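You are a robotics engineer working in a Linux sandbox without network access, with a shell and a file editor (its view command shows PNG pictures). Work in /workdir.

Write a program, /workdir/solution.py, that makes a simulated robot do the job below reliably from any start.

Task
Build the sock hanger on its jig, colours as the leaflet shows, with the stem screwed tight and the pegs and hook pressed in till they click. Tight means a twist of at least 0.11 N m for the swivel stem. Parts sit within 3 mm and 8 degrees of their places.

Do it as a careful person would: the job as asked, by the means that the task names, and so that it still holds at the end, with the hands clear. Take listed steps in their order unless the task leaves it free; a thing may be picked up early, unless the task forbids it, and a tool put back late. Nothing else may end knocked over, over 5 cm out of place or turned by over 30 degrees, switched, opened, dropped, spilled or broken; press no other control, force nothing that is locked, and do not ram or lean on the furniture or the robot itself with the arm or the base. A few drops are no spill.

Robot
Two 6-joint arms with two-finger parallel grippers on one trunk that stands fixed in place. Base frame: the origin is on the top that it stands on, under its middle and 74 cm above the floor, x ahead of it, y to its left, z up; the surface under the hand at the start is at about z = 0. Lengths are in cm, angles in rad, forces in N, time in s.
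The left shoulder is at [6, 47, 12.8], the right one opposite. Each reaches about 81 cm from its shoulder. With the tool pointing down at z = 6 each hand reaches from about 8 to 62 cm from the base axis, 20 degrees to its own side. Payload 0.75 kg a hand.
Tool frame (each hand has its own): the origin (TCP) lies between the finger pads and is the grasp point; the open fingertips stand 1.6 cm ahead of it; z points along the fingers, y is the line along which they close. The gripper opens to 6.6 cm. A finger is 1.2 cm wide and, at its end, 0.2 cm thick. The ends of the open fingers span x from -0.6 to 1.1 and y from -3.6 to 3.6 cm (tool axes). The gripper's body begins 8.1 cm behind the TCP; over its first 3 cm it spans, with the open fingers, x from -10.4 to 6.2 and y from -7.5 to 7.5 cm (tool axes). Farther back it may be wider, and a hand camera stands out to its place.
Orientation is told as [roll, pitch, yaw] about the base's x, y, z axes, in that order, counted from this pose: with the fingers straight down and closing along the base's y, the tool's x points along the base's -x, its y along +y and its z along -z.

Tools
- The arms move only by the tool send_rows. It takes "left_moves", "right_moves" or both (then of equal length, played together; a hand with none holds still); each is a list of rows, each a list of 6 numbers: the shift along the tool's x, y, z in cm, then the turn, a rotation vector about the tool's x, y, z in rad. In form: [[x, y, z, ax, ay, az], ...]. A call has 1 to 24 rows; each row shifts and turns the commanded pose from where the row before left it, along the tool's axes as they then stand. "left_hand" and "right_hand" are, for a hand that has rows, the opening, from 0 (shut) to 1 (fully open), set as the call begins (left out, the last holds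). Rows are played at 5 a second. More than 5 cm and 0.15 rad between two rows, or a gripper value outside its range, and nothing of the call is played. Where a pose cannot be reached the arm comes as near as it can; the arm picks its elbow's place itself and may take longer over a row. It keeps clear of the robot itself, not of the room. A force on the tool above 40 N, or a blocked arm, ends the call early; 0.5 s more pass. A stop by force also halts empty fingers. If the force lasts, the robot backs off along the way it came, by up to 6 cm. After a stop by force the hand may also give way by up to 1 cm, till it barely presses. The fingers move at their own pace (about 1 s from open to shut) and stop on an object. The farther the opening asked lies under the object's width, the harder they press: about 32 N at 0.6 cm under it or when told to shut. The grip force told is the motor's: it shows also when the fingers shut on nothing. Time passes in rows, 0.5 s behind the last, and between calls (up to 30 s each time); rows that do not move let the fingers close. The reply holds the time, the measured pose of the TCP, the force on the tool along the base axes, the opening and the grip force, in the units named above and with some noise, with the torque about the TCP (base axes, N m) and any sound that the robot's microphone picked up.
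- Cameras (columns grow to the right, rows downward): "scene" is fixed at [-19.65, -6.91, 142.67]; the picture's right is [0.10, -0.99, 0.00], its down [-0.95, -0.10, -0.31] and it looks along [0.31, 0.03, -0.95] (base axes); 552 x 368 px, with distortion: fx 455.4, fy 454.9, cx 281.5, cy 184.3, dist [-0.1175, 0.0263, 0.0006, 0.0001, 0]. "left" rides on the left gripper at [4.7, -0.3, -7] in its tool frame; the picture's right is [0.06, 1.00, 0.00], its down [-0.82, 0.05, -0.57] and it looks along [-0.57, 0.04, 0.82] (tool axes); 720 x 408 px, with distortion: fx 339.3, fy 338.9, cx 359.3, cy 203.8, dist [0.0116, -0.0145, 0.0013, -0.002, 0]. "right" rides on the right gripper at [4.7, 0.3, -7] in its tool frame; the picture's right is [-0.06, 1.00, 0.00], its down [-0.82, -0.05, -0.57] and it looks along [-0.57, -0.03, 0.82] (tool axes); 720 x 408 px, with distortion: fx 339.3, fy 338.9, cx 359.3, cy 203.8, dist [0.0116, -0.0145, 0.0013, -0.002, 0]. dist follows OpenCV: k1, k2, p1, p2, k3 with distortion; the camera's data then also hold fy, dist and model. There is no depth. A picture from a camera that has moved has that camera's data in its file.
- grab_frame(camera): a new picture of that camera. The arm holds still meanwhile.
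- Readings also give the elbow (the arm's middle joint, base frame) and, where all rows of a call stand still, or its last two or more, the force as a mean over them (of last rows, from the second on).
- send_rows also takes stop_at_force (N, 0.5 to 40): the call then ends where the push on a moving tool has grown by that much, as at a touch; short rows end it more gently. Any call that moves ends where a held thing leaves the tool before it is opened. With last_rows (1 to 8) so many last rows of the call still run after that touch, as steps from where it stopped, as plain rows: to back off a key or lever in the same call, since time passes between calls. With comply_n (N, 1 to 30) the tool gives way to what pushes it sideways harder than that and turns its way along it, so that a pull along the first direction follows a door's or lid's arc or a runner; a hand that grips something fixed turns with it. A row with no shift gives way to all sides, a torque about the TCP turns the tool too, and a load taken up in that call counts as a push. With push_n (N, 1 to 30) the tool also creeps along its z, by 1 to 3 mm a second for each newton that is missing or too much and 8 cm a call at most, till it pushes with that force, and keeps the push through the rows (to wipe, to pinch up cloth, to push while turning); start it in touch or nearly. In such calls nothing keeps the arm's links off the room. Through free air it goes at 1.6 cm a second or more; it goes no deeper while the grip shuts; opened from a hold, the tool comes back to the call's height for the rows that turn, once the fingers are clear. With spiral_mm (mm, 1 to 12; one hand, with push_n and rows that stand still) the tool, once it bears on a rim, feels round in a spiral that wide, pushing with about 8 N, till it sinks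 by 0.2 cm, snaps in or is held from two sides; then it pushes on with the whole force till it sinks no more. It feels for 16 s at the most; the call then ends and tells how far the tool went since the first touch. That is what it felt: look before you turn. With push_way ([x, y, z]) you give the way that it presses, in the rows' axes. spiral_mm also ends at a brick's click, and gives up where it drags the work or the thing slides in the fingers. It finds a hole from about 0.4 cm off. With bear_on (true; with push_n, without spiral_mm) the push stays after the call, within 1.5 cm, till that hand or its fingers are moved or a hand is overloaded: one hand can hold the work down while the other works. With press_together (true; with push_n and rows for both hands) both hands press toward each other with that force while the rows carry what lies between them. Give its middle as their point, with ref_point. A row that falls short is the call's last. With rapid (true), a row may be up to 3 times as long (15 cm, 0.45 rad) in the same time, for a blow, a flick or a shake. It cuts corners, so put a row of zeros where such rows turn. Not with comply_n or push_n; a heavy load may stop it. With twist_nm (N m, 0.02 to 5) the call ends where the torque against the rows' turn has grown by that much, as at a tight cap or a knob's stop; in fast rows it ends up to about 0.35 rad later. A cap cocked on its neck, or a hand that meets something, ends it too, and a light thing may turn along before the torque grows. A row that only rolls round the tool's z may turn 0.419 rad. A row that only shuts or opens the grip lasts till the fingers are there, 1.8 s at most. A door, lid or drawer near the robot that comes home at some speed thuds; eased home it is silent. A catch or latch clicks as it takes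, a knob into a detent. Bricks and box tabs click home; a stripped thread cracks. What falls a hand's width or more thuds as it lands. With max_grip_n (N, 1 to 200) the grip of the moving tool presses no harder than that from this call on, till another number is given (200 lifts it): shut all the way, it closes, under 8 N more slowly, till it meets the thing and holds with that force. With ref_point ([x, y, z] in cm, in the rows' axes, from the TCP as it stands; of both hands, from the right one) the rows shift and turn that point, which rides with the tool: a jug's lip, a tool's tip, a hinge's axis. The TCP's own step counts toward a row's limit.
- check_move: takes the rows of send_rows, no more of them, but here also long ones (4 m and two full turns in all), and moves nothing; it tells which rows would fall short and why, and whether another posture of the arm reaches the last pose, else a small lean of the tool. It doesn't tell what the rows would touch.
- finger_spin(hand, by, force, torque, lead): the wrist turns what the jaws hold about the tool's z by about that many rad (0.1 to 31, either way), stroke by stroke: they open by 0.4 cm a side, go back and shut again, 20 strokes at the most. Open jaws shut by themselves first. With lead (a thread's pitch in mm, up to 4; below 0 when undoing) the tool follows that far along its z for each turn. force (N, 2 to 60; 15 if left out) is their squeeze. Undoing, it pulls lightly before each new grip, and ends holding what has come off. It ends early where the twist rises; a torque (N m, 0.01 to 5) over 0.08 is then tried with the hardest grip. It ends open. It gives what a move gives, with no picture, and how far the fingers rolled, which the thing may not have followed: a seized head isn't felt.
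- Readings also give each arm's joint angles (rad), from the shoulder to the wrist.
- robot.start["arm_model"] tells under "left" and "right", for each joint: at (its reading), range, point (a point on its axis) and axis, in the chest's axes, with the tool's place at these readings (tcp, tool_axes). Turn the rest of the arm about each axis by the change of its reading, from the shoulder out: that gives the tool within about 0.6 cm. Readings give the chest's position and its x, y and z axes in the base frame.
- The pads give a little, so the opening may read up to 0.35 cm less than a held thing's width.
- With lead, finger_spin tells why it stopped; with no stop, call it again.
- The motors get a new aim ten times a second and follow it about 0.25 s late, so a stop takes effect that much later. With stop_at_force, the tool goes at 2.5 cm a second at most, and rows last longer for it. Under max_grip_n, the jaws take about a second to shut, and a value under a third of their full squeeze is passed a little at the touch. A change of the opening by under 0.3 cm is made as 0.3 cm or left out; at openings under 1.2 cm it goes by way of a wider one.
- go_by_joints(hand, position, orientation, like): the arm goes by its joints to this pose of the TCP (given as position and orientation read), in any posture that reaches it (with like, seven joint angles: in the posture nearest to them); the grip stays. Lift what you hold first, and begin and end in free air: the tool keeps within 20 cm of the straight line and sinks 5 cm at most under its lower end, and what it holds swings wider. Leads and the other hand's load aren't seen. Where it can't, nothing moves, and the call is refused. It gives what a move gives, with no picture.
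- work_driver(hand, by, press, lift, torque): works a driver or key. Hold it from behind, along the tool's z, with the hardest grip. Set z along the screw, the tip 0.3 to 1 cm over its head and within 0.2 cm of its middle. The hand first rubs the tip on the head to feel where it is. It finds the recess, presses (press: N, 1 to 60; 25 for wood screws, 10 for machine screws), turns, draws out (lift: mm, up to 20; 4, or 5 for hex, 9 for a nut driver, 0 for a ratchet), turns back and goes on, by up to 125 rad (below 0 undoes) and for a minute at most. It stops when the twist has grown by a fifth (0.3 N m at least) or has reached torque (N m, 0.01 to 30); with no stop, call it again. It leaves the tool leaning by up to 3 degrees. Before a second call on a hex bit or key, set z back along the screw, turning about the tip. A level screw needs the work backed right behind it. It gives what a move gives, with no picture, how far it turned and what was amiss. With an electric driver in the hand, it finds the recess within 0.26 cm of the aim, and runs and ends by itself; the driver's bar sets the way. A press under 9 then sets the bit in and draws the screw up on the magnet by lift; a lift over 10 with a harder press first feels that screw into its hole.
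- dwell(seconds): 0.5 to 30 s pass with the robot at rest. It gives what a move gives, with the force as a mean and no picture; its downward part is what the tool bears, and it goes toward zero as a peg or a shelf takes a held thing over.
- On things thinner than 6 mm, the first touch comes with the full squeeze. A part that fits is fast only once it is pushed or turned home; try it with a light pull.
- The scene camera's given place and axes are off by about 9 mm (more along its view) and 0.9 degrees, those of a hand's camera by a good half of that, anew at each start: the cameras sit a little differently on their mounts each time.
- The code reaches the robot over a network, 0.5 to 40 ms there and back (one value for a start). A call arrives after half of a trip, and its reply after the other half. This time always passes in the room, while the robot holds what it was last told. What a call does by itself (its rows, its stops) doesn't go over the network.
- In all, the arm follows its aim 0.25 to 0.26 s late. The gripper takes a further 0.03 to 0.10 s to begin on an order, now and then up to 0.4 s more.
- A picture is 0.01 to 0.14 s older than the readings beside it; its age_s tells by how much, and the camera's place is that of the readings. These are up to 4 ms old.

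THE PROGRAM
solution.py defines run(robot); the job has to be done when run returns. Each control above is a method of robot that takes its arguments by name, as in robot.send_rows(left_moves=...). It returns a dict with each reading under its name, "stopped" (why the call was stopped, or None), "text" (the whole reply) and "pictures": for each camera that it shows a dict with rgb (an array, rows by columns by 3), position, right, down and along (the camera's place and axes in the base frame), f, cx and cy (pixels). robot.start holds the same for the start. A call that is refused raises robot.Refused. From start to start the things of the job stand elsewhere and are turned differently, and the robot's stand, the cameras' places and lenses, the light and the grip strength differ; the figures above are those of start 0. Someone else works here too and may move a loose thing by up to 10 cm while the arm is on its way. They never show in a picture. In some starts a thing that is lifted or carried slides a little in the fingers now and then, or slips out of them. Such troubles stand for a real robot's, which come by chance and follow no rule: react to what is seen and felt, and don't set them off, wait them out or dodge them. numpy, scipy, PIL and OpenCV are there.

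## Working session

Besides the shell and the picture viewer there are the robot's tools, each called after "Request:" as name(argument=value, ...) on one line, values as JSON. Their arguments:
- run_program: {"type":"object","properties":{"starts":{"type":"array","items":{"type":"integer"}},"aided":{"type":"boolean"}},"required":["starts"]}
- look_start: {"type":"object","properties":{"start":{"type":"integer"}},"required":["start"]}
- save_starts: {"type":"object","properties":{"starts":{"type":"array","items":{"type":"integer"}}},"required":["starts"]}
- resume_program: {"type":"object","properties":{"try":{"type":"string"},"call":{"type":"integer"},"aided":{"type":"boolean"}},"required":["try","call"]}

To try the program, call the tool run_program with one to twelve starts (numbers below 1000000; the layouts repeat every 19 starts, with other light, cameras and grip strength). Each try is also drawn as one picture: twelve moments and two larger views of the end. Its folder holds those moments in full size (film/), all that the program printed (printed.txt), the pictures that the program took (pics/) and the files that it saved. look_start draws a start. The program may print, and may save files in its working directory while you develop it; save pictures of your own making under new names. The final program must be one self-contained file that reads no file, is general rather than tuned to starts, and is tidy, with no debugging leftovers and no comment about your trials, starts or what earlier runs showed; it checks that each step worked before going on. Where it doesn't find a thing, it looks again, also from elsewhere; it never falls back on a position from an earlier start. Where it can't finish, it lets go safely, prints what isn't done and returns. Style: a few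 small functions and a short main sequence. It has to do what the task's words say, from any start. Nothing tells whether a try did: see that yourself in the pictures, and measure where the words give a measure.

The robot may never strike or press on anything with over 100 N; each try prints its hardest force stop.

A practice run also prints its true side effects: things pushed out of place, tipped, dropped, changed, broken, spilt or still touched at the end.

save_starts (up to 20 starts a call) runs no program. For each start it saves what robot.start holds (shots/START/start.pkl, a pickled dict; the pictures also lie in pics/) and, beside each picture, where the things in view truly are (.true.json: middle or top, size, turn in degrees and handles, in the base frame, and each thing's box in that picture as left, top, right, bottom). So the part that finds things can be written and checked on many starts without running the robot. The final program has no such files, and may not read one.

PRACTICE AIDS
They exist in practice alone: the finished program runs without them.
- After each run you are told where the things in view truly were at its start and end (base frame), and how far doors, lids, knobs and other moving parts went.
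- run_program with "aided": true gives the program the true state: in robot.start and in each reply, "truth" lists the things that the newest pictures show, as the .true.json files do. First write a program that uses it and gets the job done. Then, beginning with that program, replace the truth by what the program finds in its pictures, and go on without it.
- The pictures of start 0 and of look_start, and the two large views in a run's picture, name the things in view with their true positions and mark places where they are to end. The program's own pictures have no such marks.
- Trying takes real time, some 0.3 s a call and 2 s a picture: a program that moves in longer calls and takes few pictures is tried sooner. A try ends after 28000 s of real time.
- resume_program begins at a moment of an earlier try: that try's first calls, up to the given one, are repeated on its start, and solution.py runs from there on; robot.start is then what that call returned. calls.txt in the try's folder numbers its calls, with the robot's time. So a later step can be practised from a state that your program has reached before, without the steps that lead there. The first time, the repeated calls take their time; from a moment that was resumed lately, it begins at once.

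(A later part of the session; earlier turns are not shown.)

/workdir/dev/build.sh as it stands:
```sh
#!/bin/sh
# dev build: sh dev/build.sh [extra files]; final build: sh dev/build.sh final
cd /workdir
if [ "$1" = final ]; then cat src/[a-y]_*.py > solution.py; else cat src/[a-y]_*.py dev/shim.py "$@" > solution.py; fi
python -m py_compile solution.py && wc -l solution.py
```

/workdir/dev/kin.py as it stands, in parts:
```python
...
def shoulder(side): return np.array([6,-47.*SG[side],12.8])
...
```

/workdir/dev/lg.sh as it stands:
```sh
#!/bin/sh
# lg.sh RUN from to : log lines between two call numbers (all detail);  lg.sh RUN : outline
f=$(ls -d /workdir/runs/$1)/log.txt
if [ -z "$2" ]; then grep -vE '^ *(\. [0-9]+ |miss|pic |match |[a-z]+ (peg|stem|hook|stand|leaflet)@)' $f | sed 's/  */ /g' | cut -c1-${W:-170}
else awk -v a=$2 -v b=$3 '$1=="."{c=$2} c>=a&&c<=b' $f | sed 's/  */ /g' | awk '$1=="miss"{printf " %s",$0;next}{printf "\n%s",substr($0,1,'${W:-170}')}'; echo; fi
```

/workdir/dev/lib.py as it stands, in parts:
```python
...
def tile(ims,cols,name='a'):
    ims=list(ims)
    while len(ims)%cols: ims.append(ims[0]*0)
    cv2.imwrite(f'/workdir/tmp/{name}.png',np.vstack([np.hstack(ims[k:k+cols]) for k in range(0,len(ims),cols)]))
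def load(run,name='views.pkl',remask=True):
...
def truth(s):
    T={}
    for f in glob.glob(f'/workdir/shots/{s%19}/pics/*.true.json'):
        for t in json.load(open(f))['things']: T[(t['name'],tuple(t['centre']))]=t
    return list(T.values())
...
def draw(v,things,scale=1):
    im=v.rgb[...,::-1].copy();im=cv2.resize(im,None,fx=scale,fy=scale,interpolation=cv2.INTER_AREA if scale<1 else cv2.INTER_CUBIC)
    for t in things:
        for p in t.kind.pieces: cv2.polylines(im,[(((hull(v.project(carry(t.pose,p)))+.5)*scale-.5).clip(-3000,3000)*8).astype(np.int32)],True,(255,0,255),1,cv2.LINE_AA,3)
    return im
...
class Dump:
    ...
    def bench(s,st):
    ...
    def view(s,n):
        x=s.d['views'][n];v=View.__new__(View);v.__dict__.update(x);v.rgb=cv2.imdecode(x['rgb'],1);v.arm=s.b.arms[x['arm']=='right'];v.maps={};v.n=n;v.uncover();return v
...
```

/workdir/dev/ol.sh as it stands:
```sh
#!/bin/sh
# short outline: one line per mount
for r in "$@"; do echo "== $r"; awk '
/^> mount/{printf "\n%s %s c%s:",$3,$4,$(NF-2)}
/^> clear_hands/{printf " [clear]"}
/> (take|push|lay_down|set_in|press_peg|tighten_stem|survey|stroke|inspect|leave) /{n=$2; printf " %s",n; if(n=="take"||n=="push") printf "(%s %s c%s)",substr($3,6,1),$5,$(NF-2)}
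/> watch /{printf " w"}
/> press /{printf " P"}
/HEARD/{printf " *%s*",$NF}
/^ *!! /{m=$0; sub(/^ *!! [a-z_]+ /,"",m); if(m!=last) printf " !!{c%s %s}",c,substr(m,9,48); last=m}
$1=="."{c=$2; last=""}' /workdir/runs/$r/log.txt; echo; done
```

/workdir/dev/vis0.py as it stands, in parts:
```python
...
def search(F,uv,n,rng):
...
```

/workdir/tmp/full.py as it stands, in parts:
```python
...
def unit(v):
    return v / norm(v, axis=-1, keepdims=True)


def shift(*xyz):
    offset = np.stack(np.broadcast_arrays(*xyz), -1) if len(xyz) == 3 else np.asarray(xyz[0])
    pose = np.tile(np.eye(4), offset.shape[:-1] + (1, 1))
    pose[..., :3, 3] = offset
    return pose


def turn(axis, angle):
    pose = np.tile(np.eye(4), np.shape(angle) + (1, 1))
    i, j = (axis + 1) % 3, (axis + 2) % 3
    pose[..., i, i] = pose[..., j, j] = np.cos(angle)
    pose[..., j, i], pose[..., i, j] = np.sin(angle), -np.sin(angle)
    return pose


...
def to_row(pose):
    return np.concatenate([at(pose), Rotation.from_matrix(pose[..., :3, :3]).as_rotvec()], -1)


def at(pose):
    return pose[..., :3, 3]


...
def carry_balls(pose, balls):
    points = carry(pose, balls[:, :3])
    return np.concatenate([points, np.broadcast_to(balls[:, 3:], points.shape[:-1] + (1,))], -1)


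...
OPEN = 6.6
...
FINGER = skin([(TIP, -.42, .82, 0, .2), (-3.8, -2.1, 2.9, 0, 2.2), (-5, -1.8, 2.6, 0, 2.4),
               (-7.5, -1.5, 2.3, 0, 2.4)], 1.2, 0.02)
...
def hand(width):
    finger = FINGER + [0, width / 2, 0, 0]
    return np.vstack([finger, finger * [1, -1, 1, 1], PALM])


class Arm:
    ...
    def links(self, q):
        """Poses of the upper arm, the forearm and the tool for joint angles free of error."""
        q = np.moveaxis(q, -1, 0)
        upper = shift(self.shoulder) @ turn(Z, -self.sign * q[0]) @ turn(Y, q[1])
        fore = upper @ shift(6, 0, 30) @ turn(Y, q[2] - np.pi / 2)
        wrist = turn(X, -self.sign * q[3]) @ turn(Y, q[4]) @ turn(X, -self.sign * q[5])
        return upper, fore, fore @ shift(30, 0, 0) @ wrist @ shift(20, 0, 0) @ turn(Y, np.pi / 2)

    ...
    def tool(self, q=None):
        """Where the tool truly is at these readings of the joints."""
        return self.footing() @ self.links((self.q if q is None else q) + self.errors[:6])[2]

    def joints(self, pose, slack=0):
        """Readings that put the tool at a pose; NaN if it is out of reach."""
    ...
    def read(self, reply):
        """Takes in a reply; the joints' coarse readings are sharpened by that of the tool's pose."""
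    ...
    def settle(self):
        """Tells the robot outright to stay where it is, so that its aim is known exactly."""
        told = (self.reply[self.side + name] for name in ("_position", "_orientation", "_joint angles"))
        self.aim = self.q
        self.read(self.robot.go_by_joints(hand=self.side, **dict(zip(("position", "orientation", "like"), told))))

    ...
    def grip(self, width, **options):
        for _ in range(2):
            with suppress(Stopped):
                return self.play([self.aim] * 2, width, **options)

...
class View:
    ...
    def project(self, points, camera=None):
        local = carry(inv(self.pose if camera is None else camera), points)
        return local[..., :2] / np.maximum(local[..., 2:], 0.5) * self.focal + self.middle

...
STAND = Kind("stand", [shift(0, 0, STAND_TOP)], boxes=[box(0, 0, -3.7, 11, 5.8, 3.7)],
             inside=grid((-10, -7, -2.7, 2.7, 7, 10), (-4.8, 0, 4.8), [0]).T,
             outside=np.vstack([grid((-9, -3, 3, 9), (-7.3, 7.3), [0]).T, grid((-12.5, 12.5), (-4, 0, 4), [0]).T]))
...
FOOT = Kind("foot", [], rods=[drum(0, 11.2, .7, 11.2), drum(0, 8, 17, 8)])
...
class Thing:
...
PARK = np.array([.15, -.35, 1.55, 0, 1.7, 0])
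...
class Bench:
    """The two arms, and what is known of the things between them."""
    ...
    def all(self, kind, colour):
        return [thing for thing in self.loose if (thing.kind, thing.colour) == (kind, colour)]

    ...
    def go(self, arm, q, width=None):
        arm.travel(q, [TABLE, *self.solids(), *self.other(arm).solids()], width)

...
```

View /workdir/start0/pics/000_scene.png

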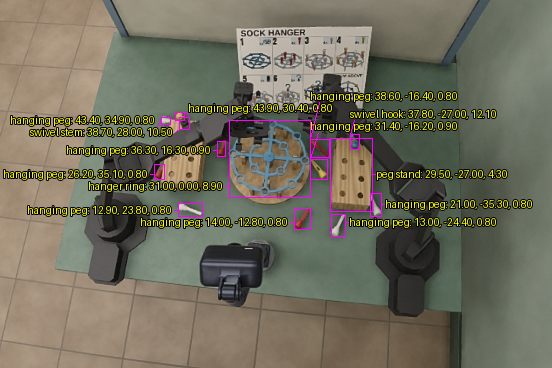

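```bash
cd /workdir; cat > tmp/t.py <<'E'
exec(open('/workdir/dev/lib.py').read())
for s in range(19):
    T=truth(s);P=[t for t in T if t['name'].endswith('peg')]
    d=sorted([(min(norm(np.array(t['centre'][:2])-[6,47*k]) for k in (1,-1)).round(1),t['centre'][:2]) for t in P])[:2]
    S=[t['centre'][:2] for t in T if t['name'].endswith('stand')]
    print(s,len(P),d,S)
E
OMP_NUM_THREADS=1 python tmp/t.py; sh dev/ol.sh 036_start8; cat dev/t_map.py dev/t_p5.py; W=200 sh dev/lg.sh 036_start8 | tail -60
```

```text
0 12 [(np.float64(19.0), [21.0, -35.3]), (np.float64(23.4), [26.2, 35.1])] [[29.5, -27.0]]
1 11 [(np.float64(20.8), [19.4, -31.1]), (np.float64(22.3), [17.0, 27.6])] [[24.0, 21.0], [34.7, -35.3]]
2 12 [(np.float64(15.8), [21.4, 43.5]), (np.float64(16.0), [18.2, 36.6])] [[34.5, -22.0], [34.5, 32.0]]
3 12 [(np.float64(18.4), [19.8, 34.8]), (np.float64(20.3), [25.4, 40.9])] [[37.0, -26.3]]
4 12 [(np.float64(21.6), [21.2, -31.6]), (np.float64(30.3), [29.4, 27.7])] [[34.5, -22.0]]
5 12 [(np.float64(16.7), [21.7, -41.3]), (np.float64(17.7), [19.8, 35.9])] [[34.5, -32.0]]
6 12 [(np.float64(16.6), [14.8, -32.9]), (np.float64(17.0), [21.7, 40.5])] [[31.1, -25.5]]
7 11 [(np.float64(15.2), [19.9, -40.9]), (np.float64(17.9), [13.0, -30.5])] [[33.9, -25.3], [29.5, 27.0]]
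8 12 [(np.float64(15.2), [18.5, 38.4]), (np.float64(21.9), [26.5, 39.4])] [[45.6, -17.2]]
9 12 [(np.float64(18.2), [18.9, -34.1]), (np.float64(19.0), [24.9, -44.9])] [[35.4, -35.7]]
10 12 [(np.float64(15.2), [10.6, -32.5]), (np.float64(15.7), [17.6, 36.4])] [[29.5, -27.0]]
11 10 [(np.float64(15.6), [20.3, 40.8]), (np.float64(23.6), [29.0, 41.5])] [[34.5, -22.0], [31.2, 32.8]]
12 11 [(np.float64(20.7), [16.5, -29.2]), (np.float64(27.6), [32.5, -39.2])] [[34.5, -32.0], [41.3, 25.4]]
13 12 [(np.float64(18.1), [23.7, 43.1]), (np.float64(19.3), [19.1, 32.8])] [[36.1, -25.6]]
14 12 [(np.float64(16.3), [17.9, 35.8]), (np.float64(22.5), [17.7, -27.8])] [[31.6, -21.0]]
15 12 [(np.float64(14.6), [18.5, -39.4]), (np.float64(20.9), [17.7, 29.7])] [[34.5, -32.0]]
16 11 [(np.float64(21.2), [19.5, -30.6]), (np.float64(21.8), [27.7, 45.0])] [[44.3, -24.6], [39.8, 35.8]]
17 12 [(np.float64(17.8), [21.8, 38.7]), (np.float64(21.3), [17.5, -29.1])] [[29.4, -21.1]]
18 12 [(np.float64(18.8), [23.9, -41.3]), (np.float64(22.0), [20.6, -30.5])] [[34.3, 19.1], [34.5, -32.0]]
== 036_start8
 survey take(l 0.80 c165) lay_down push(l 0.80 c183) take(l 0.80 c199) lay_down take(l 0.80 c215) !!{c221 'the left arm did not follow')} [clear] survey take(l 0.48 c270) !!{c280 'the left arm did not follow')} [clear] !!{c280 o free way for the left arm')} push(r 0.80 c285) survey take(r 0.80 c341) lay_down push(r 0.80 c359) take(r 0.80 c375) lay_down [clear]
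# top-down map of the model at events: t_map.py RUN:ev[:x,y,halfsize] ...
exec(open('/workdir/dev/lib.py').read())
def topmap(b,c=(35,0),h=55,size=600,extra=()):
    im=np.full((size,size,3),(120,150,120),np.uint8);s=size/2/h
    px=lambda p:(np.c_[size/2-(p[:,1]-c[1])*s,size/2-(p[:,0]-c[0])*s]).astype(np.float32)
    for t in sorted(b.things(),key=lambda t:t.kind is PEG):
        for p in t.kind.pieces:
            q=hull(px(carry(t.pose,p))).astype(np.int32)
            if t.kind is PEG: cv2.fillConvexPoly(im,q,PAL[t.colour])
            cv2.polylines(im,[q],True,(0,0,0),1,cv2.LINE_AA)
    for P,col in extra:
        for u in px(P[:,:3]): cv2.circle(im,tuple(u.astype(int).tolist()),2,col,-1)
    return im
if __name__=='__main__' and 't_map' in sys.argv[0]:
    ims=[]
    for a in sys.argv[1:]:
        run,ev,*c=a.split(':');D_=Dump(run);b=D_.bench(int(ev));c=eval(c[0]) if c else (35,0,55)
        ims.append(topmap(b,c[:2],c[2]))
    tile(ims,2)
# closed-loop model test of the push planner on the hard pegs
exec(open('/workdir/dev/t_p3.py').read().split("if 't_p3'")[0])
def flip(p):
    m=shift(at(p.pose@shift(0,0,-3.1)));p.pose=m@turn(Z,np.pi)@inv(m)@p.pose
def layout2(s):
    b=layout(s)
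    for p in b.loose:
        if p.kind is PEG and s==8 and norm(at(p.pose)[:2]-[54,-6])<1: flip(p)
        if p.kind is PEG and s==11 and norm(at(p.pose)[:2]-[18,38])<1 and 0: flip(p)
    return b
if 't_p5' in sys.argv[0]:
  for s in map(int,sys.argv[1:]):
    b=layout2(s);pegs=[t for t in b.loose if t.kind is PEG];rest=[t for t in b.loose if t.kind is not PEG]
    for p in pegs:
        b.loose=rest+[p];r=lambda gs:max([m.room for m in (plan_grasp(b,p,g) for g in gs) if m],default=-9)
        out='%d %s'%(s,at(p.pose)[:2].round());t0=time.time()
        for k in range(6):
            f=r([MOUNTING_GRIPS[PEG],*FREEING_GRIPS]);out+=' g%.2f'%f
            if f>.3: break
            m=plan_push(b,p)
            if m is None: out+=' NONE';break
            p.pose=m.poses[-1]@m.hold;out+=' | push %.2f %s'%(m.room,at(m.poses[-1]-m.poses[4])[:2].round(1))
        if k or f<=.3: print(out,'%.1fs'%(time.time()-t0),flush=True)
> clear_hands call 221 ev 27
> survey call 224 ev 28
 > find_things [view78 view79 view80 view81 view82] call 267 ev 29
 < find_things 0 cpu 8.5
< survey 
> plan_pick [yellow peg@[24.27 38.71 1.25][-0.99 0.02 0.13]] call 267 ev 30
< plan_pick [free Move(left room 0.48 score 0.34 w3.2 to [20.12 39.96 2.2 ] z[ 0.17 0.46 -0.87] q[ 1.17 -0.3 2.4 -0.41 1.49 -0.75] yellow peg@[20.38 40.68 1.25][0.34 0.93 0.13])] TRUE-EST [ 0.05 -0.04
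> check view98 call 269 ev 31
< check [4, 4, 4] cpu 0.4
> plan_pick [yellow peg@[24.33 38.61 1.25][-0.99 0.01 0.13]] call 269 ev 32
< plan_pick [free Move(left room 0.48 score 0.40 w3.2 to [20.14 39.84 2.2 ] z[ 0.17 0.46 -0.87] q[ 1.17 -0.29 2.39 -0.41 1.49 -0.74] yellow peg@[20.4 40.56 1.25][0.34 0.93 0.13])] TRUE-EST [ 0.01 0.09
> take Move(left room 0.48 score 0.40 w3.2 to [20.14 39.84 2.2 ] z[ 0.17 0.46 -0.87] q[ 1.17 -0.29 2.39 -0.41 1.49 -0.74] yellow peg@[20.4 40.56 1.25][0.34 0.93 0.13]) call 270 ev 33
 TEXT ["left hand out of reach, approached as far as the arm can: row 4 (row 4: the arm would meet the robot's body; short by 0.5 cm and 0.0 rad)"]
 TEXT ["left hand out of reach, approached as far as the arm can: row 1 (row 1: the arm would meet the robot's body; short by 1.1 cm and 0.017 rad)"]
!! take Stopped('the left arm did not follow')
> clear_hands call 280 ev 34
!! clear_hands NoWay('no free way for the left arm')
> plan_pick [yellow peg@[53.74 -6.11 1.25][-0.2 0.97 0.13]] call 280 ev 35
< plan_pick [push Move(right room 0.80 score 0.70 w0 to [ 42.56 -14.82 17.59] z[ 0.25 0.02 -0.97] q[ 0.84 0.4 1.2 -0.12 1.33 0.77] wood stand@[ 45.46 -18.27 7.4 ][0. 0. 1.])] TRUE? cpu 10.4
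> check view99 call 284 ev 36
< check [4, 4, 4] cpu 0.3
> plan_pick [yellow peg@[53.74 -6.11 1.25][-0.2 0.97 0.13]] call 284 ev 37
< plan_pick [push Move(right room 0.80 score 0.75 w0 to [ 42.68 -14.8 17.59] z[ 0.25 0.01 -0.97] q[ 0.84 0.4 1.2 -0.12 1.33 0.77] wood stand@[ 45.57 -18.26 7.4 ][0. 0. 1.])] TRUE-EST [-0.13 -0.08 -0. 
> push Move(right room 0.80 score 0.75 w0 to [ 42.68 -14.8 17.59] z[ 0.25 0.01 -0.97] q[ 0.84 0.4 1.2 -0.12 1.33 0.77] wood stand@[ 45.57 -18.26 7.4 ][0. 0. 1.]) call 285 ev 38
 > survey call 294 ev 39
 > find_things [view100 view101 view102 view103 view104] call 338 ev 40
 < find_things 0 cpu 6.7
 < survey 
> plan_pick [yellow peg@[ 53.43 -11.66 1.25][-0.19 -0.97 0.13]] call 338 ev 41
< plan_pick [free Move(right room 0.80 score 0.16 w2.2 to [50.84 -6.22 2.12] z[ 0.14 0.1 -0.99] q[ 0.75 0.8 0.7 0.04 1.44 -1.45] yellow peg@[52.41 -8.26 1.25][ 0.54 -0.83 0.13])] TRUE-EST [ 0.03 -0.06
> check view120 call 340 ev 42
< check [4, 4, 4] cpu 0.2
> plan_pick [yellow peg@[ 53.43 -11.66 1.25][-0.19 -0.97 0.13]] call 340 ev 43
< plan_pick [free Move(right room 0.80 score 0.23 w2.2 to [50.9 -6.21 2.12] z[ 0.14 0.1 -0.99] q[ 0.75 0.8 0.69 0.04 1.45 -1.46] yellow peg@[52.49 -8.24 1.25][ 0.55 -0.83 0.13])] TRUE-EST [-0.03 -0.06
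> take Move(right room 0.80 score 0.23 w2.2 to [50.9 -6.21 2.12] z[ 0.14 0.1 -0.99] q[ 0.75 0.8 0.69 0.04 1.45 -1.46] yellow peg@[52.49 -8.24 1.25][ 0.55 -0.83 0.13]) call 341 ev 44
 > plan_lift right call 348 ev 45
 < plan_lift Move(right room 0.51 score 0.07 w1.39 to [48.76 -7.12 12.16] z[ 0.14 0.11 -0.98] q[ 0.74 0.93 0.77 0.04 1.23 -1.46] None) [-2.31 -0.96 10. ] cpu 0.4
> lay_down right call 351 ev 46
> plan_pick [yellow peg@[ 53.43 -11.66 1.25][-0.19 -0.97 0.13]] call 356 ev 47
< plan_pick [push Move(right room 0.80 score 0.15 w0 to [48.79 -7.67 11.7 ] z[ 0.2 0.15 -0.97] q[ 0.68 0.87 0.58 0.05 1.41 -1.32] yellow peg@[ 53.43 -11.66 1.25][-0.19 -0.97 0.13])] TRUE-EST [ 0.09 -0
> check view121 call 358 ev 48
< check [4, 4, 4] cpu 0.2
> plan_pick [yellow peg@[ 53.85 -11.86 1.25][-0.18 -0.97 0.13]] call 358 ev 49
< plan_pick [push Move(right room 0.80 score 0.07 w0 to [49.17 -7.91 11.7 ] z[ 0.19 0.15 -0.97] q[ 0.68 0.88 0.55 0.06 1.42 -1.34] yellow peg@[ 53.85 -11.86 1.25][-0.18 -0.97 0.13])] TRUE-EST [-0.1 -0
> push Move(right room 0.80 score 0.07 w0 to [49.17 -7.91 11.7 ] z[ 0.19 0.15 -0.97] q[ 0.68 0.88 0.55 0.06 1.42 -1.34] yellow peg@[ 53.85 -11.86 1.25][-0.18 -0.97 0.13]) call 359 ev 50
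 > check view122 call 372 ev 51
 < check [4, 4, 4] cpu 0.3
 > check view123 call 372 ev 52
 < check [4, 4, 4] cpu 0.3
> plan_pick [yellow peg@[ 50.88 -11.45 1.25][ 0.09 -0.99 0.13]] call 372 ev 53
< plan_pick [free Move(right room 0.80 score 0.31 w2.2 to [50.44 -8.92 2.12] z[ 0.17 0.03 -0.99] q[ 0.76 0.72 0.84 -0.04 1.41 -0.95] yellow peg@[ 50.88 -11.45 1.25][ 0.09 -0.99 0.13])] TRUE-EST [ 0.02
> check view124 call 374 ev 54
< check [4, 4, 4] cpu 0.2
> plan_pick [yellow peg@[ 50.96 -11.64 1.25][ 0.09 -0.99 0.13]] call 374 ev 55
< plan_pick [free Move(right room 0.80 score 0.42 w2.2 to [50.52 -9.1 2.12] z[ 0.17 0.03 -0.99] q[ 0.76 0.72 0.84 -0.04 1.41 -0.96] yellow peg@[ 50.96 -11.64 1.25][ 0.09 -0.99 0.13])] TRUE-EST [-0.06 
> take Move(right room 0.80 score 0.42 w2.2 to [50.52 -9.1 2.12] z[ 0.17 0.03 -0.99] q[ 0.76 0.72 0.84 -0.04 1.41 -0.96] yellow peg@[ 50.96 -11.64 1.25][ 0.09 -0.99 0.13]) call 375 ev 56
 > plan_lift right call 385 ev 57
 < plan_lift Move(right room 0.80 score 0.54 w1.62 to [46.67 -9.07 12.39] z[ 0.17 0.03 -0.98] q[ 0.74 0.84 0.93 -0.04 1.19 -0.95] None) [-4. 0. 10.] cpu 0.1
> lay_down right call 388 ev 58
> clear_hands call 393 ev 59
```

```bash
cd /workdir; W=175 sh dev/lg.sh 036_start8 213 224;  W=175 sh dev/lg.sh 036_start8 269 281 | head -40; cat > tmp/t.py <<'E'
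exec(open('/workdir/dev/lib.py').read())
D_=Dump('036_start8');b=D_.bench(33)
V=[D_.view(n) for n in range(len(D_.d['views']))]
c=np.array([[12,42,3.]])
V=[v for v in V if v.n>22 and (np.abs(v.project(c)[0]-v.middle)<[300,170]).all() and norm(at(v.pose)-c[0])<45]
print([v.n for v in V])
tile([draw(v,b.fixed[:1]+b.all(STAND,'wood')) for v in V[-4:]],2)
E
OMP_NUM_THREADS=1 python tmp/t.py
```

```text
 . 213 373.0 l 13 [23.1 42.64 12.14] F [2.3, -0.5, 0.2] Tz 0.04 w 3.34 0.1 q [ 0.14 1.45 -2. ] 
pic 77 left call 214 [25.58 48.6 17.56]
> check view77 call 214 ev 24
< check [4, 4, 4] cpu 0.4
> plan_pick [yellow peg@[24.32 38.49 1.25][-0.99 -0.02 0.13]] call 214 ev 25
< plan_pick [free Move(left room 0.80 score 0.68 w3.2 to [20.52 40.61 2.44] z[-0.24 -0.2 -0.95] q[ 0.03 -0.39 2.37 0.14 1.45 -2.01] yellow peg@[20.29 40.56 1.25][0.35 0.93 0.1
 . 215 374.7 l 2 [22.9 42.59 11.99] F [1.5, -0.9, 1.9] Tz 0.04 w 3.34 0.1 q [ 0.15 1.45 -2.02] 
> take Move(left room 0.80 score 0.68 w3.2 to [20.52 40.61 2.44] z[-0.24 -0.2 -0.95] q[ 0.03 -0.39 2.37 0.14 1.45 -2.01] yellow peg@[20.29 40.56 1.25][0.35 0.93 0.13]) call 21
 . 216 376.9 l 7 [22.13 42.12 8.52] F [1.4, 1.5, 1.3] Tz -0.06 w 3.34 0.0 q [ 0.16 1.31 -2.02]   miss [ 0.02 0.24 -0.09]
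 . 217 378.6 l 6 [21.51 41.27 6.26] F [0.0, 1.1, 2.3] Tz -0.06 w 3.34 0.0 q [ 0.17 1.21 -2.01]   miss [ 0.01 -0.12 0.02]
 . 218 380.2 l 5 [21.12 41.1 4.28] F [1.4, 1.0, 0.4] Tz 0.07 w 3.34 0.2 q [ 0.19 1.12 -2.03]   miss [ 0.11 0.1 -0.06]
 . 219 380.9 l 5 [21.16 41.07 4.18] F [1.3, 1.0, 1.6] Tz 0.02 w 3.34 0.1 q [ 0.19 1.11 -2.03] 
 TEXT ["left hand out of reach, approached as far as the arm can: row 1 (row 1: the arm would meet the robot's body; short by 0.4 cm and 0.0 rad)"]  miss [0.64 0.46 1.74]
 . 220 381.9 l 2 [21.06 41.06 4.14] F [1.6, 0.4, 1.5] Tz 0.02 w 3.34 0.0 q [ 0.19 1.11 -2.03] 
 . 221 383.8 l 7 [22.71 42.34 11.92] F [-0.8, -0.7, -2.2] Tz -0.02 w 3.34 0.0 q [ 0.15 1.45 -2.02]   miss [-0.26 -0.23 -0.02]
!! take Stopped('the left arm did not follow')
> clear_hands call 221 ev 27
 . 222 388.0 l 18 [34.49 41.82 34.89] F [-3.5, 0.7, -2.9] Tz -0.07 w 3.34 0.1 q [-0. 1.71 0. ] 
 . 223 go_by_joints
 . 224 go_by_joints
> survey call 224 ev 28

 . 270 448.6 l 2 [18.45 35.25 10.97] F [0.3, 0.6, 0.8] Tz -0.05 w 3.3 0.0 q [-0.41 1.49 -0.75] 
> take Move(left room 0.48 score 0.40 w3.2 to [20.14 39.84 2.2 ] z[ 0.17 0.46 -0.87] q[ 1.17 -0.29 2.39 -0.41 1.49 -0.74] yellow peg@[20.4 40.56 1.25][0.34 0.93 0.13]) call 27
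 . 271 450.8 l 7 [18.96 36.71 7.84] F [1.1, -1.4, 1.1] Tz -0.02 w 3.3 0.1 q [-0.44 1.36 -0.74]   miss [-0.1 -0.12 -0.01]
 . 272 452.6 l 6 [19.4 37.89 5.8 ] F [-0.5, -1.0, 1.5] Tz 0.0 w 3.3 0.1 q [-0.47 1.26 -0.73]   miss [-0.08 -0.1 0.12]
 . 273 454.2 l 5 [20. 38.61 4.06] F [2.3, -5.0, 4.1] Tz 0.11 w 3.23 0.1 q [-0.51 1.16 -0.72]   miss [ 0.2 -0.31 0.12]
 . 274 455.5 l 4 [19.95 38.68 3.96] F [3.2, -6.7, 5.3] Tz 0.33 w 3.19 0.1 q [-0.5 1.16 -0.72]   miss [ 0.15 -0.24 0.03]
 . 275 456.7 l 3 [19.95 38.68 3.94] F [6.5, -9.1, -0.7] Tz 0.2 w 3.17 0.1 q [-0.5 1.16 -0.72]   miss [ 0.15 -0.23 0. ]
 . 276 457.8 l 3 [19.95 38.71 3.96] F [6.6, -7.6, 0.1] Tz 0.13 w 3.15 0.1 q [-0.5 1.16 -0.72]   miss [ 0.15 -0.2 0.02]
 . 277 459.0 l 3 [19.94 38.72 3.96] F [7.0, -11.6, 0.0] Tz 0.35 w 3.15 0.0 q [-0.5 1.16 -0.72]   miss [ 0.14 -0.19 0.02]
 . 278 460.4 l 5 [20.4 39.23 2.92] F [6.5, -9.8, 7.9] Tz 0.3 w 3.13 0.0 q [-0.53 1.1 -0.72] 
 TEXT ["left hand out of reach, approached as far as the arm can: row 4 (row 4: the arm would meet the robot's body; short by 0.5 cm and 0.0 rad)"]  miss [ 0.26 -0.61 0.72]
 . 279 461.3 l 2 [20.39 39.24 2.9 ] F [7.5, -10.0, 6.8] Tz 0.3 w 3.13 0.2 q [-0.53 1.1 -0.72] 
 . 280 462.1 l 8 [20.38 39.25 2.9 ] F [9.6, -9.9, 2.1] Tz 0.2 w 3.11 0.0 q [-0.53 1.1 -0.72] 
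 TEXT ["left hand out of reach, approached as far as the arm can: row 1 (row 1: the arm would meet the robot's body; short by 1.1 cm and 0.017 rad)"]  miss [ 1.91 4.04 -8. ]
!! take Stopped('the left arm did not follow')
> clear_hands call 280 ev 34
!! clear_hands NoWay('no free way for the left arm')
> plan_pick [yellow peg@[53.74 -6.11 1.25][-0.2 0.97 0.13]] call 280 ev 35
< plan_pick [push Move(right room 0.80 score 0.70 w0 to [ 42.56 -14.82 17.59] z[ 0.25 0.02 -0.97] q[ 0.84 0.4 1.2 -0.12 1.33 0.77] wood stand@[ 45.46 -18.27 7.4 ][0. 0. 1.])] 
 . 281 483.5 l 24 [23.74 16.53 28.44] F [0.5, -2.0, -0.2] Tz -0.08 w 3.3 0.0 q [0.13 1.73 0.18] 
[24, 25, 26, 31, 44, 63, 74, 77, 79, 80, 81, 98, 101, 102, 103]
```

View /workdir/tmp/a.png

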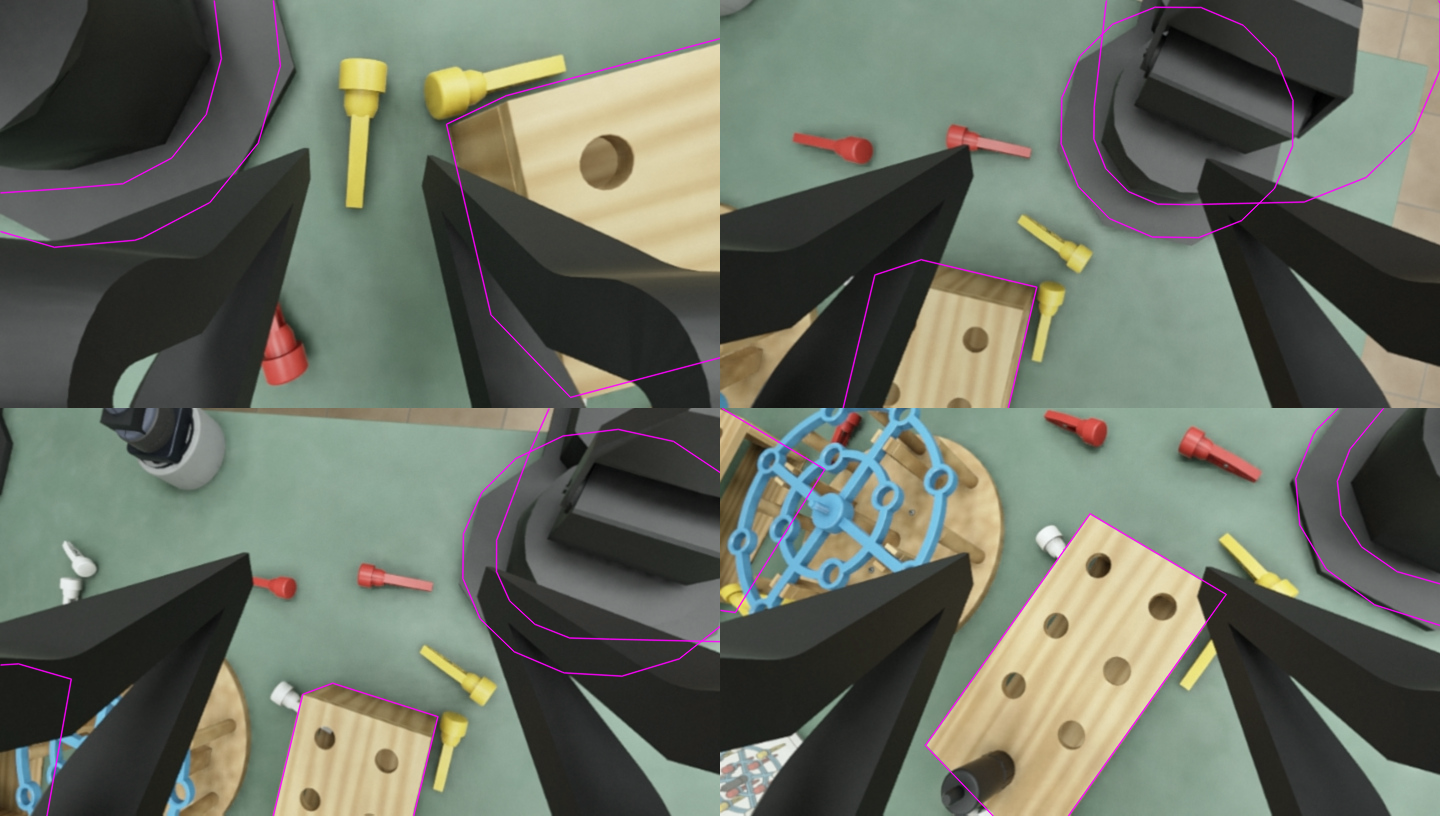

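```bash
cd /workdir; grep -l "robot's body" runs/*/log.txt; cat > tmp/t.py <<'E'
exec(open('/workdir/dev/lib.py').read())
D_=Dump('036_start8')
def rep(arm,q,w,name):
    for nm,T in (('true',arm.tool(q)),('nom',arm.links(q+arm.sag)[2])):
        H=hand(w);B=carry_balls(T,H);r=norm(B[:,:2]-arm.shoulder[:2],axis=1)-B[:,3];z=B[:,2]-B[:,3];o=''
        for h in (4,7,8,9,10,12,15,20):
            k=np.flatnonzero(z<h)
            if len(k): k=k[r[k].argmin()];o+=' h%d:%.1f%s'%(h,r[k],'f' if k<2*len(FINGER) else 'P')
        print(name,nm,at(T),o)
for ev,tg in ((25,[(21.16,41.07,4.18)]),(32,[(19.4,37.89,5.8),(19.95,38.68,3.96),(20.4,39.23,2.92)])):
    b=D_.bench(ev+1);arm=b.arms[0];T=arm.tool();print(arm.errors[:6],arm.sag)
    for p in tg:
        P=T.copy();P[:3,3]=p;rep(arm,arm.joints(P),3.3,str(p))
E
OMP_NUM_THREADS=1 python tmp/t.py; grep -h -B1 "robot's body" runs/036_start0/log.txt runs/036_start11/log.txt runs/034*/log.txt | cut -c1-200 | head -20; grep "^2.2 0.4 " runs/038_start8/log.txt | cut -c1-260 | head -14
```

```text
runs/036_start1/log.txt
runs/036_start8/log.txt
runs/037_start0/log.txt
runs/038_start8/log.txt
[-0.    0.01 -0.01  0.06 -0.04  0.11] [-0.01  0.   -0.01 -0.    0.   -0.01]
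(21.16, 41.07, 4.18) true [21.16 41.07  4.18]  h4:13.9f h7:13.3f h8:13.2f h9:13.1f h10:13.1f h12:10.4P h15:10.0P h20:10.0P
(21.16, 41.07, 4.18) nom [20.57 42.09  4.28]  h4:13.2f h7:12.6f h8:12.4f h9:12.3f h10:12.2f h12:12.2f h15:9.5P h20:9.5P
[-0.    0.01 -0.01  0.06 -0.04  0.11] [ 0.01 -0.01 -0.    0.    0.    0.  ]
(19.4, 37.89, 5.8) true [19.4  37.89  5.8 ]  h7:13.5f h8:13.3f h9:12.9f h10:12.7f h12:11.8P h15:9.8P h20:9.8P
(19.4, 37.89, 5.8) nom [20.21 38.59  6.53]  h7:13.9f h8:13.6f h9:13.5f h10:13.1f h12:12.8f h15:9.7P h20:9.7P
(19.95, 38.68, 3.96) true [19.95 38.68  3.96]  h4:13.9f h7:13.1f h8:12.7f h9:12.3f h10:11.3P h12:9.5P h15:9.5P h20:9.5P
(19.95, 38.68, 3.96) nom [20.75 39.35  4.67]  h4:14.3f h7:13.4f h8:13.1f h9:13.0f h10:12.9f h12:9.9P h15:9.5P h20:9.5P
(20.4, 39.23, 2.92) true [20.4  39.23  2.92]  h4:13.7f h7:12.8f h8:12.5f h9:11.1P h10:10.2P h12:9.4P h15:9.4P h20:9.4P
(20.4, 39.23, 2.92) nom [21.19 39.88  3.63]  h4:14.1f h7:13.1f h8:13.1f h9:13.0f h10:10.4P h12:9.6P h15:9.6P h20:9.6P
2.2 0.4 0 2 left hand would fall short: row 17, 18, 19, 20, 21, 22, 23, 24 (row 17: the arm would meet the robot's body; short by 0.4 cm and 0.0 rad; no clear posture reaches the last pose from here)
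2.2 0.4 0 4 left hand would fall short: row 18, 19, 20, 21, 22, 23, 24 (row 18: the arm would meet the robot's body; short by 0.3 cm and 0.0 rad; no clear posture reaches the last pose from here)
2.2 0.4 0.8 2 left hand would fall short: row 14, 15, 16, 17, 18, 19, 20, 21, 22, 23, 24 (row 14: the arm would meet the robot's body; short by 0.6 cm and 0.0 rad; no clear posture reaches the last pose from here)
2.2 0.4 0.8 4 left hand would fall short: row 15, 16, 17, 18, 19, 20, 21, 22, 23, 24 (row 15: the arm would meet the robot's body; short by 0.7 cm and 0.0 rad; no clear posture reaches the last pose from here)
2.2 0.4 -0.8 2 left hand would fall short: row 13, 14, 15, 16, 17, 18, 19, 20, 21, 22, 23, 24 (row 13: the arm would meet the robot's body; short by 0.3 cm and 0.0 rad; no clear posture reaches the last pose from here)
2.2 0.4 -0.8 4 left hand would fall short: row 14, 15, 16, 17, 18, 19, 20, 21, 22, 23, 24 (row 14: the arm would meet the robot's body; short by 0.4 cm and 0.0 rad; no clear posture reaches the last pose from here)
2.2 0.4 1.57 2 left hand would fall short: row 15, 16, 17, 18, 19, 20, 21, 22, 23, 24 (row 15: the arm would meet the robot's body; short by 0.5 cm and 0.0 rad; no clear posture reaches the last pose from here)
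2.2 0.4 1.57 4 left hand would fall short: row 16, 17, 18, 19, 20, 21, 22, 23, 24 (row 16: the arm would meet the robot's body; short by 0.8 cm and 0.0 rad; no clear posture reaches the last pose from here)
2.2 0.4 -1.57 2 left hand would fall short: row 15, 16, 17, 18, 19, 20, 21, 22, 23, 24 (row 15: the arm would meet the robot's body; short by 0.5 cm and 0.0 rad; no clear posture reaches the last pose from here)
2.2 0.4 -1.57 4 left hand would fall short: row 16, 17, 18, 19, 20, 21, 22, 23, 24 (row 16: the arm would meet the robot's body; short by 0.8 cm and 0.0 rad; no clear posture reaches the last pose from here)
2.2 0.4 2.3 2 left hand would fall short: row 14, 15, 16, 17, 18, 19, 20, 21, 22, 23, 24 (row 14: the arm would meet the robot's body; short by 0.6 cm and 0.0 rad; no clear posture reaches the last pose from here)
2.2 0.4 2.3 4 left hand would fall short: row 14, 15, 16, 17, 18, 19, 20, 21, 22, 23, 24 (row 14: the arm would meet the robot's body; short by 0.3 cm and 0.0 rad; no clear posture reaches the last pose from here)
2.2 0.4 -2.3 2 left hand would fall short: row 14, 15, 16, 17, 18, 19, 20, 21, 22, 23, 24 (row 14: the arm would meet the robot's body; short by 0.5 cm and 0.0 rad; no clear posture reaches the last pose from here)
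2.2 0.4 -2.3 4 left hand would fall short: row 15, 16, 17, 18, 19, 20, 21, 22, 23, 24 (row 15: the arm would meet the robot's body; short by 0.6 cm and 0.0 rad; no clear posture reaches the last pose from here)
```

```bash
cd /workdir; cat > dev/x6.py <<'E'


def _run(robot):
    import re
    bench = Bench(robot); R = robot.r; out = []; rng = np.random.default_rng(1)
    arm = bench.arms[0]
    for a in bench.arms: a.settle(); bench.go(a, PARK, OPEN)
    for width in (0, 3.3):
        arm.grip(width); arm.settle(); here = arm.links(arm.q)[2]; n = 0
        while n < 250:
            F = shift(6, 47, 0) @ turn(Z, -rng.uniform(-.1, 1.5)); a = rng.uniform(0, 6.28)
            O = turn(Z, a) @ turn(Y, rng.uniform(0, .8)) @ turn(Z, rng.uniform(0, 6.28)) @ turn(Y, np.pi); z = rng.choice([2.2, 2.2, 4, 7, 11, 16])
            poses = np.array([F @ shift(r, 0, h) @ O for r, h in ((27, 16), (27, z), *[(r, z) for r in np.arange(26, 9.5, -.8)])])
            q = arm.joints(poses)
            if not np.isfinite(q[:12]).all() or np.abs(np.diff(q[:12], axis=0)).max() > .8 or abs(q[0, 5]) > 2.2: continue
            n += 1
            P = np.array([here, *poses]); rows = to_row(inv(P[:-1]) @ P[1:]).round(6).tolist()
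            try: t = R.check_move(left_moves=rows)['text']
            except R.Refused as e: t = 'refused'
            out.append((arm.width, poses, t))
    _pk.dump(out, open('probe.pkl', 'wb'))
E
sh dev/build.sh dev/x6.py
```

```text
1609 solution.py
```

Request:
run_program(starts=[0])

```text
start 0: the program ran to its end; ended at 24 s after 508 calls; force stops 0; side effects: none; picture: runs/039_start0/film.png
truly, at the start (base frame, cm): hanging peg middle [43.4, 34.9, 0.8], turned -92.0 degrees; hanging peg middle [13.0, -24.4, 0.8], turned -22.0 degrees; hanging peg middle [12.9, 23.8, 0.8], turned -103.0 degrees; hanging peg middle [21.0, -35.3, 0.8], turned 23.0 degrees; hanging peg middle [31.4, -16.2, 0.9], turned -49.0 degrees; hanging peg middle [39.8, 18.0, 0.8], turned 131.0 degrees; hanging peg middle [42.5, -25.7, 0.8], turned 87.0 degrees; hanging peg middle [43.9, 30.4, 0.8], turned -122.0 degrees; hanging peg middle [26.2, 35.1, 0.8], turned -19.0 degrees; hanging peg middle [38.6, -16.4, 0.8], turned -126.0 degrees; hanging peg middle [36.3, 16.3, 0.9], turned -56.0 degrees; hanging peg middle [14.0, -12.8, 0.8], turned -29.0 degrees; swivel stem middle [38.7, 28.0, 10.5], turned -88.0 degrees; swivel hook middle [37.8, -27.0, 12.1], turned -90.0 degrees; hanger ring middle [31.0, 0.0, 8.9], turned -90.0 degrees; peg stand middle [29.5, -27.0, 4.3], turned -90.0 degrees
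truly, at the end (base frame, cm): hanging peg middle [43.4, 34.9, 0.8], turned -92.0 degrees; hanging peg middle [13.0, -24.4, 0.8], turned -22.0 degrees; hanging peg middle [12.9, 23.8, 0.8], turned -103.0 degrees; hanging peg middle [21.0, -35.3, 0.8], turned 23.0 degrees; hanging peg middle [31.4, -16.2, 0.9], turned -49.0 degrees; hanging peg middle [39.8, 18.0, 0.8], turned 131.0 degrees; hanging peg middle [42.5, -25.7, 0.8], turned 87.0 degrees; hanging peg middle [43.9, 30.4, 0.8], turned -122.0 degrees; hanging peg middle [26.2, 35.1, 0.8], turned -19.0 degrees; hanging peg middle [38.6, -16.4, 0.8], turned -126.0 degrees; hanging peg middle [36.3, 16.3, 0.9], turned -56.0 degrees; hanging peg middle [14.0, -12.8, 0.8], turned -29.0 degrees; swivel stem middle [38.7, 28.0, 10.5], turned -88.0 degrees; swivel hook middle [37.8, -27.0, 12.1], turned -90.0 degrees; peg stand middle [30.4, 27.7, 4.3], turned -88.0 degrees; peg stand middle [29.5, -27.0, 4.3], turned -90.0 degrees
calls 8 pics 0 real 74 cpu 2
```

```bash
cd /workdir; sh dev/build.sh; cat > tmp/t.py <<'E'
exec(open('/workdir/dev/lib.py').read())
import re,collections
out=pickle.load(open('/workdir/runs/039_start0/probe.pkl','rb'))
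print(collections.Counter(re.sub(r'[-\d.]+','#',re.sub(r'row [\d, ]+ \(','(',t))[:130] for _,_,t in out).most_common(8))
R=[]
for w,P,t in out:
    m=re.search(r"\(row (\d+): the arm would meet the robot's body; short by ([\d.]+) cm and ([\d.]+)",t)
    if not m or int(m[1])<4: continue
    k=int(m[1])-1;T=P[k].copy();way=unit(at(P[k-1])-at(P[k]));T[:3,3]+=way*min(float(m[2]),.8)
    R.append((w,T))
print(len(R));pickle.dump(R,open('/workdir/tmp/probe.pkl','wb'))
ft=Thing(FOOT,None,shift(6,47,0))
for w,T in R[::8]:
    H=hand(w);B=carry_balls(T,H);r=norm(B[:,:2]-[6,47],axis=1)-B[:,3];z=B[:,2]-B[:,3];o=''
    for h in (4,7,9,12,15,20):
        k=np.flatnonzero(z<h)
        if len(k): k=k[r[k].argmin()];o+=' h%d:%.1f%s'%(h,r[k],'f' if k<2*len(FINGER) else 'P')
    print(w,at(T)[2],o)
E
OMP_NUM_THREADS=1 python tmp/t.py
```

```text
1588 solution.py
[("left hand would fall short: (row #: the arm would meet the robot's body; short by # cm and # rad; no clear posture reaches the las", 336), ('every row is in reach', 146), ('left hand would fall short: (row #: joint # at its end (# is at the shoulder); short by # cm and # rad; no clear posture reaches t', 12), ('left hand would fall short: (row #: joint # at its end (# is at the shoulder); short by # cm and # rad; another posture of the arm', 5), ("left hand would fall short: (row #: the arm can't take that pose from this posture; short by # cm and # rad; no clear posture reac", 1)]
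336
0.0 2.2  h4:12.9f h7:11.6f h9:11.6f h12:10.2P h15:10.2P h20:10.2P
0.0 4.0  h4:12.5f h7:11.8f h9:11.1f h12:8.8P h15:7.5P h20:7.5P
0.0 2.2  h4:17.0f h7:14.1P h9:10.2P h12:10.0P h15:10.0P h20:10.0P
0.0 2.2  h4:15.9f h7:10.9P h9:10.6P h12:10.6P h15:10.6P h20:10.6P
0.0 2.2  h4:14.0f h7:13.4f h9:8.9P h12:8.3P h15:8.3P h20:8.3P
0.0 4.0  h4:11.3f h7:10.7f h9:10.3f h12:7.9P h15:6.8P h20:6.8P
0.0 4.0  h4:12.0f h7:11.5f h9:11.1f h12:10.9P h15:6.9P h20:6.9P
0.0 2.2  h4:12.3f h7:11.3f h9:11.3f h12:8.2P h15:8.2P h20:8.2P
0.0 7.0  h7:11.5f h9:10.7f h12:10.1f h15:5.6P h20:5.6P
0.0 2.2  h4:12.4f h7:11.4f h9:8.5P h12:8.5P h15:8.5P h20:8.5P
0.0 4.0  h4:13.0f h7:11.3f h9:11.3f h12:9.4P h15:7.9P h20:7.9P
0.0 2.2  h4:12.0f h7:11.0f h9:10.9f h12:6.0P h15:6.0P h20:6.0P
0.0 7.0  h7:12.1f h9:11.0f h12:9.6f h15:4.7P h20:4.6P
0.0 2.2  h4:13.0f h7:11.8f h9:11.8f h12:9.8P h15:9.8P h20:9.8P
0.0 4.0  h4:12.0f h7:11.8f h9:11.8f h12:8.6P h15:7.7P h20:7.7P
0.0 7.0  h7:11.0f h9:10.2f h12:9.4f h15:6.5P h20:6.5P
0.0 4.0  h4:13.8f h7:12.3f h9:10.6P h12:9.7P h15:8.2P h20:8.2P
0.0 7.0  h7:11.8f h9:10.8f h12:10.0f h15:6.6P h20:6.6P
0.0 7.0  h7:13.9P h9:10.2P h12:8.1P h15:8.1P h20:8.1P
0.0 2.2  h4:15.6P h7:11.5P h9:10.9P h12:10.9P h15:10.9P h20:10.9P
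0.0 2.2  h4:11.1f h7:11.1f h9:11.1f h12:11.1f h15:10.6P h20:10.6P
0.0 7.0  h7:11.5f h9:10.7f h12:9.8f h15:4.6P h20:4.6P
3.31 11.0  h9:10.5f h12:8.8f h15:7.4f h20:3.1P
3.31 2.2  h4:10.2f h7:10.1f h9:9.1P h12:7.6P h15:7.6P h20:7.6P
3.31 2.2  h4:13.3f h7:12.3P h9:10.1P h12:9.8P h15:9.8P h20:9.6P
3.31 2.2  h4:13.2f h7:11.9f h9:9.1P h12:8.8P h15:8.8P h20:8.8P
3.31 4.0  h4:11.7f h7:10.8f h9:10.2f h12:9.0P h15:9.0P h20:9.0P
3.31 2.2  h4:10.6f h7:10.6f h9:10.6f h12:10.6f h15:10.6f h20:10.6f
3.31 4.0  h4:16.9f h7:12.9P h9:10.8P h12:10.8P h15:10.8P h20:10.8P
3.31 2.2  h4:11.5f h7:11.5f h9:11.2P h12:10.3P h15:10.3P h20:10.3P
3.31 2.2  h4:13.3f h7:11.9f h9:11.0P h12:9.7P h15:9.7P h20:9.7P
3.31 2.2  h4:11.1f h7:11.1f h9:11.1f h12:9.6P h15:9.4P h20:9.4P
3.31 2.2  h4:16.0f h7:10.5P h9:10.1P h12:10.1P h15:10.1P h20:10.1P
3.31 7.0  h7:10.6f h9:10.6f h12:10.6f h15:10.6f h20:10.6f
3.31 4.0  h4:13.2f h7:11.9f h9:11.5f h12:8.6P h15:8.6P h20:8.6P
3.31 7.0  h7:12.1f h9:11.4f h12:10.7f h15:7.2P h20:7.2P
3.31 4.0  h4:12.3f h7:11.1f h9:8.0P h12:7.1P h15:7.1P h20:7.1P
3.31 2.2  h4:11.6f h7:10.5f h9:10.5f h12:9.3P h15:9.3P h20:9.3P
3.31 4.0  h4:12.1f h7:10.7f h9:10.4f h12:10.1P h15:8.4P h20:8.4P
3.31 7.0  h7:13.4f h9:11.2f h12:6.5P h15:5.9P h20:5.9P
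3.31 2.2  h4:13.2f h7:12.3f h9:8.9P h12:8.8P h15:8.8P h20:8.8P
3.31 7.0  h7:11.3f h9:10.5f h12:9.8f h15:6.2P h20:6.2P
```

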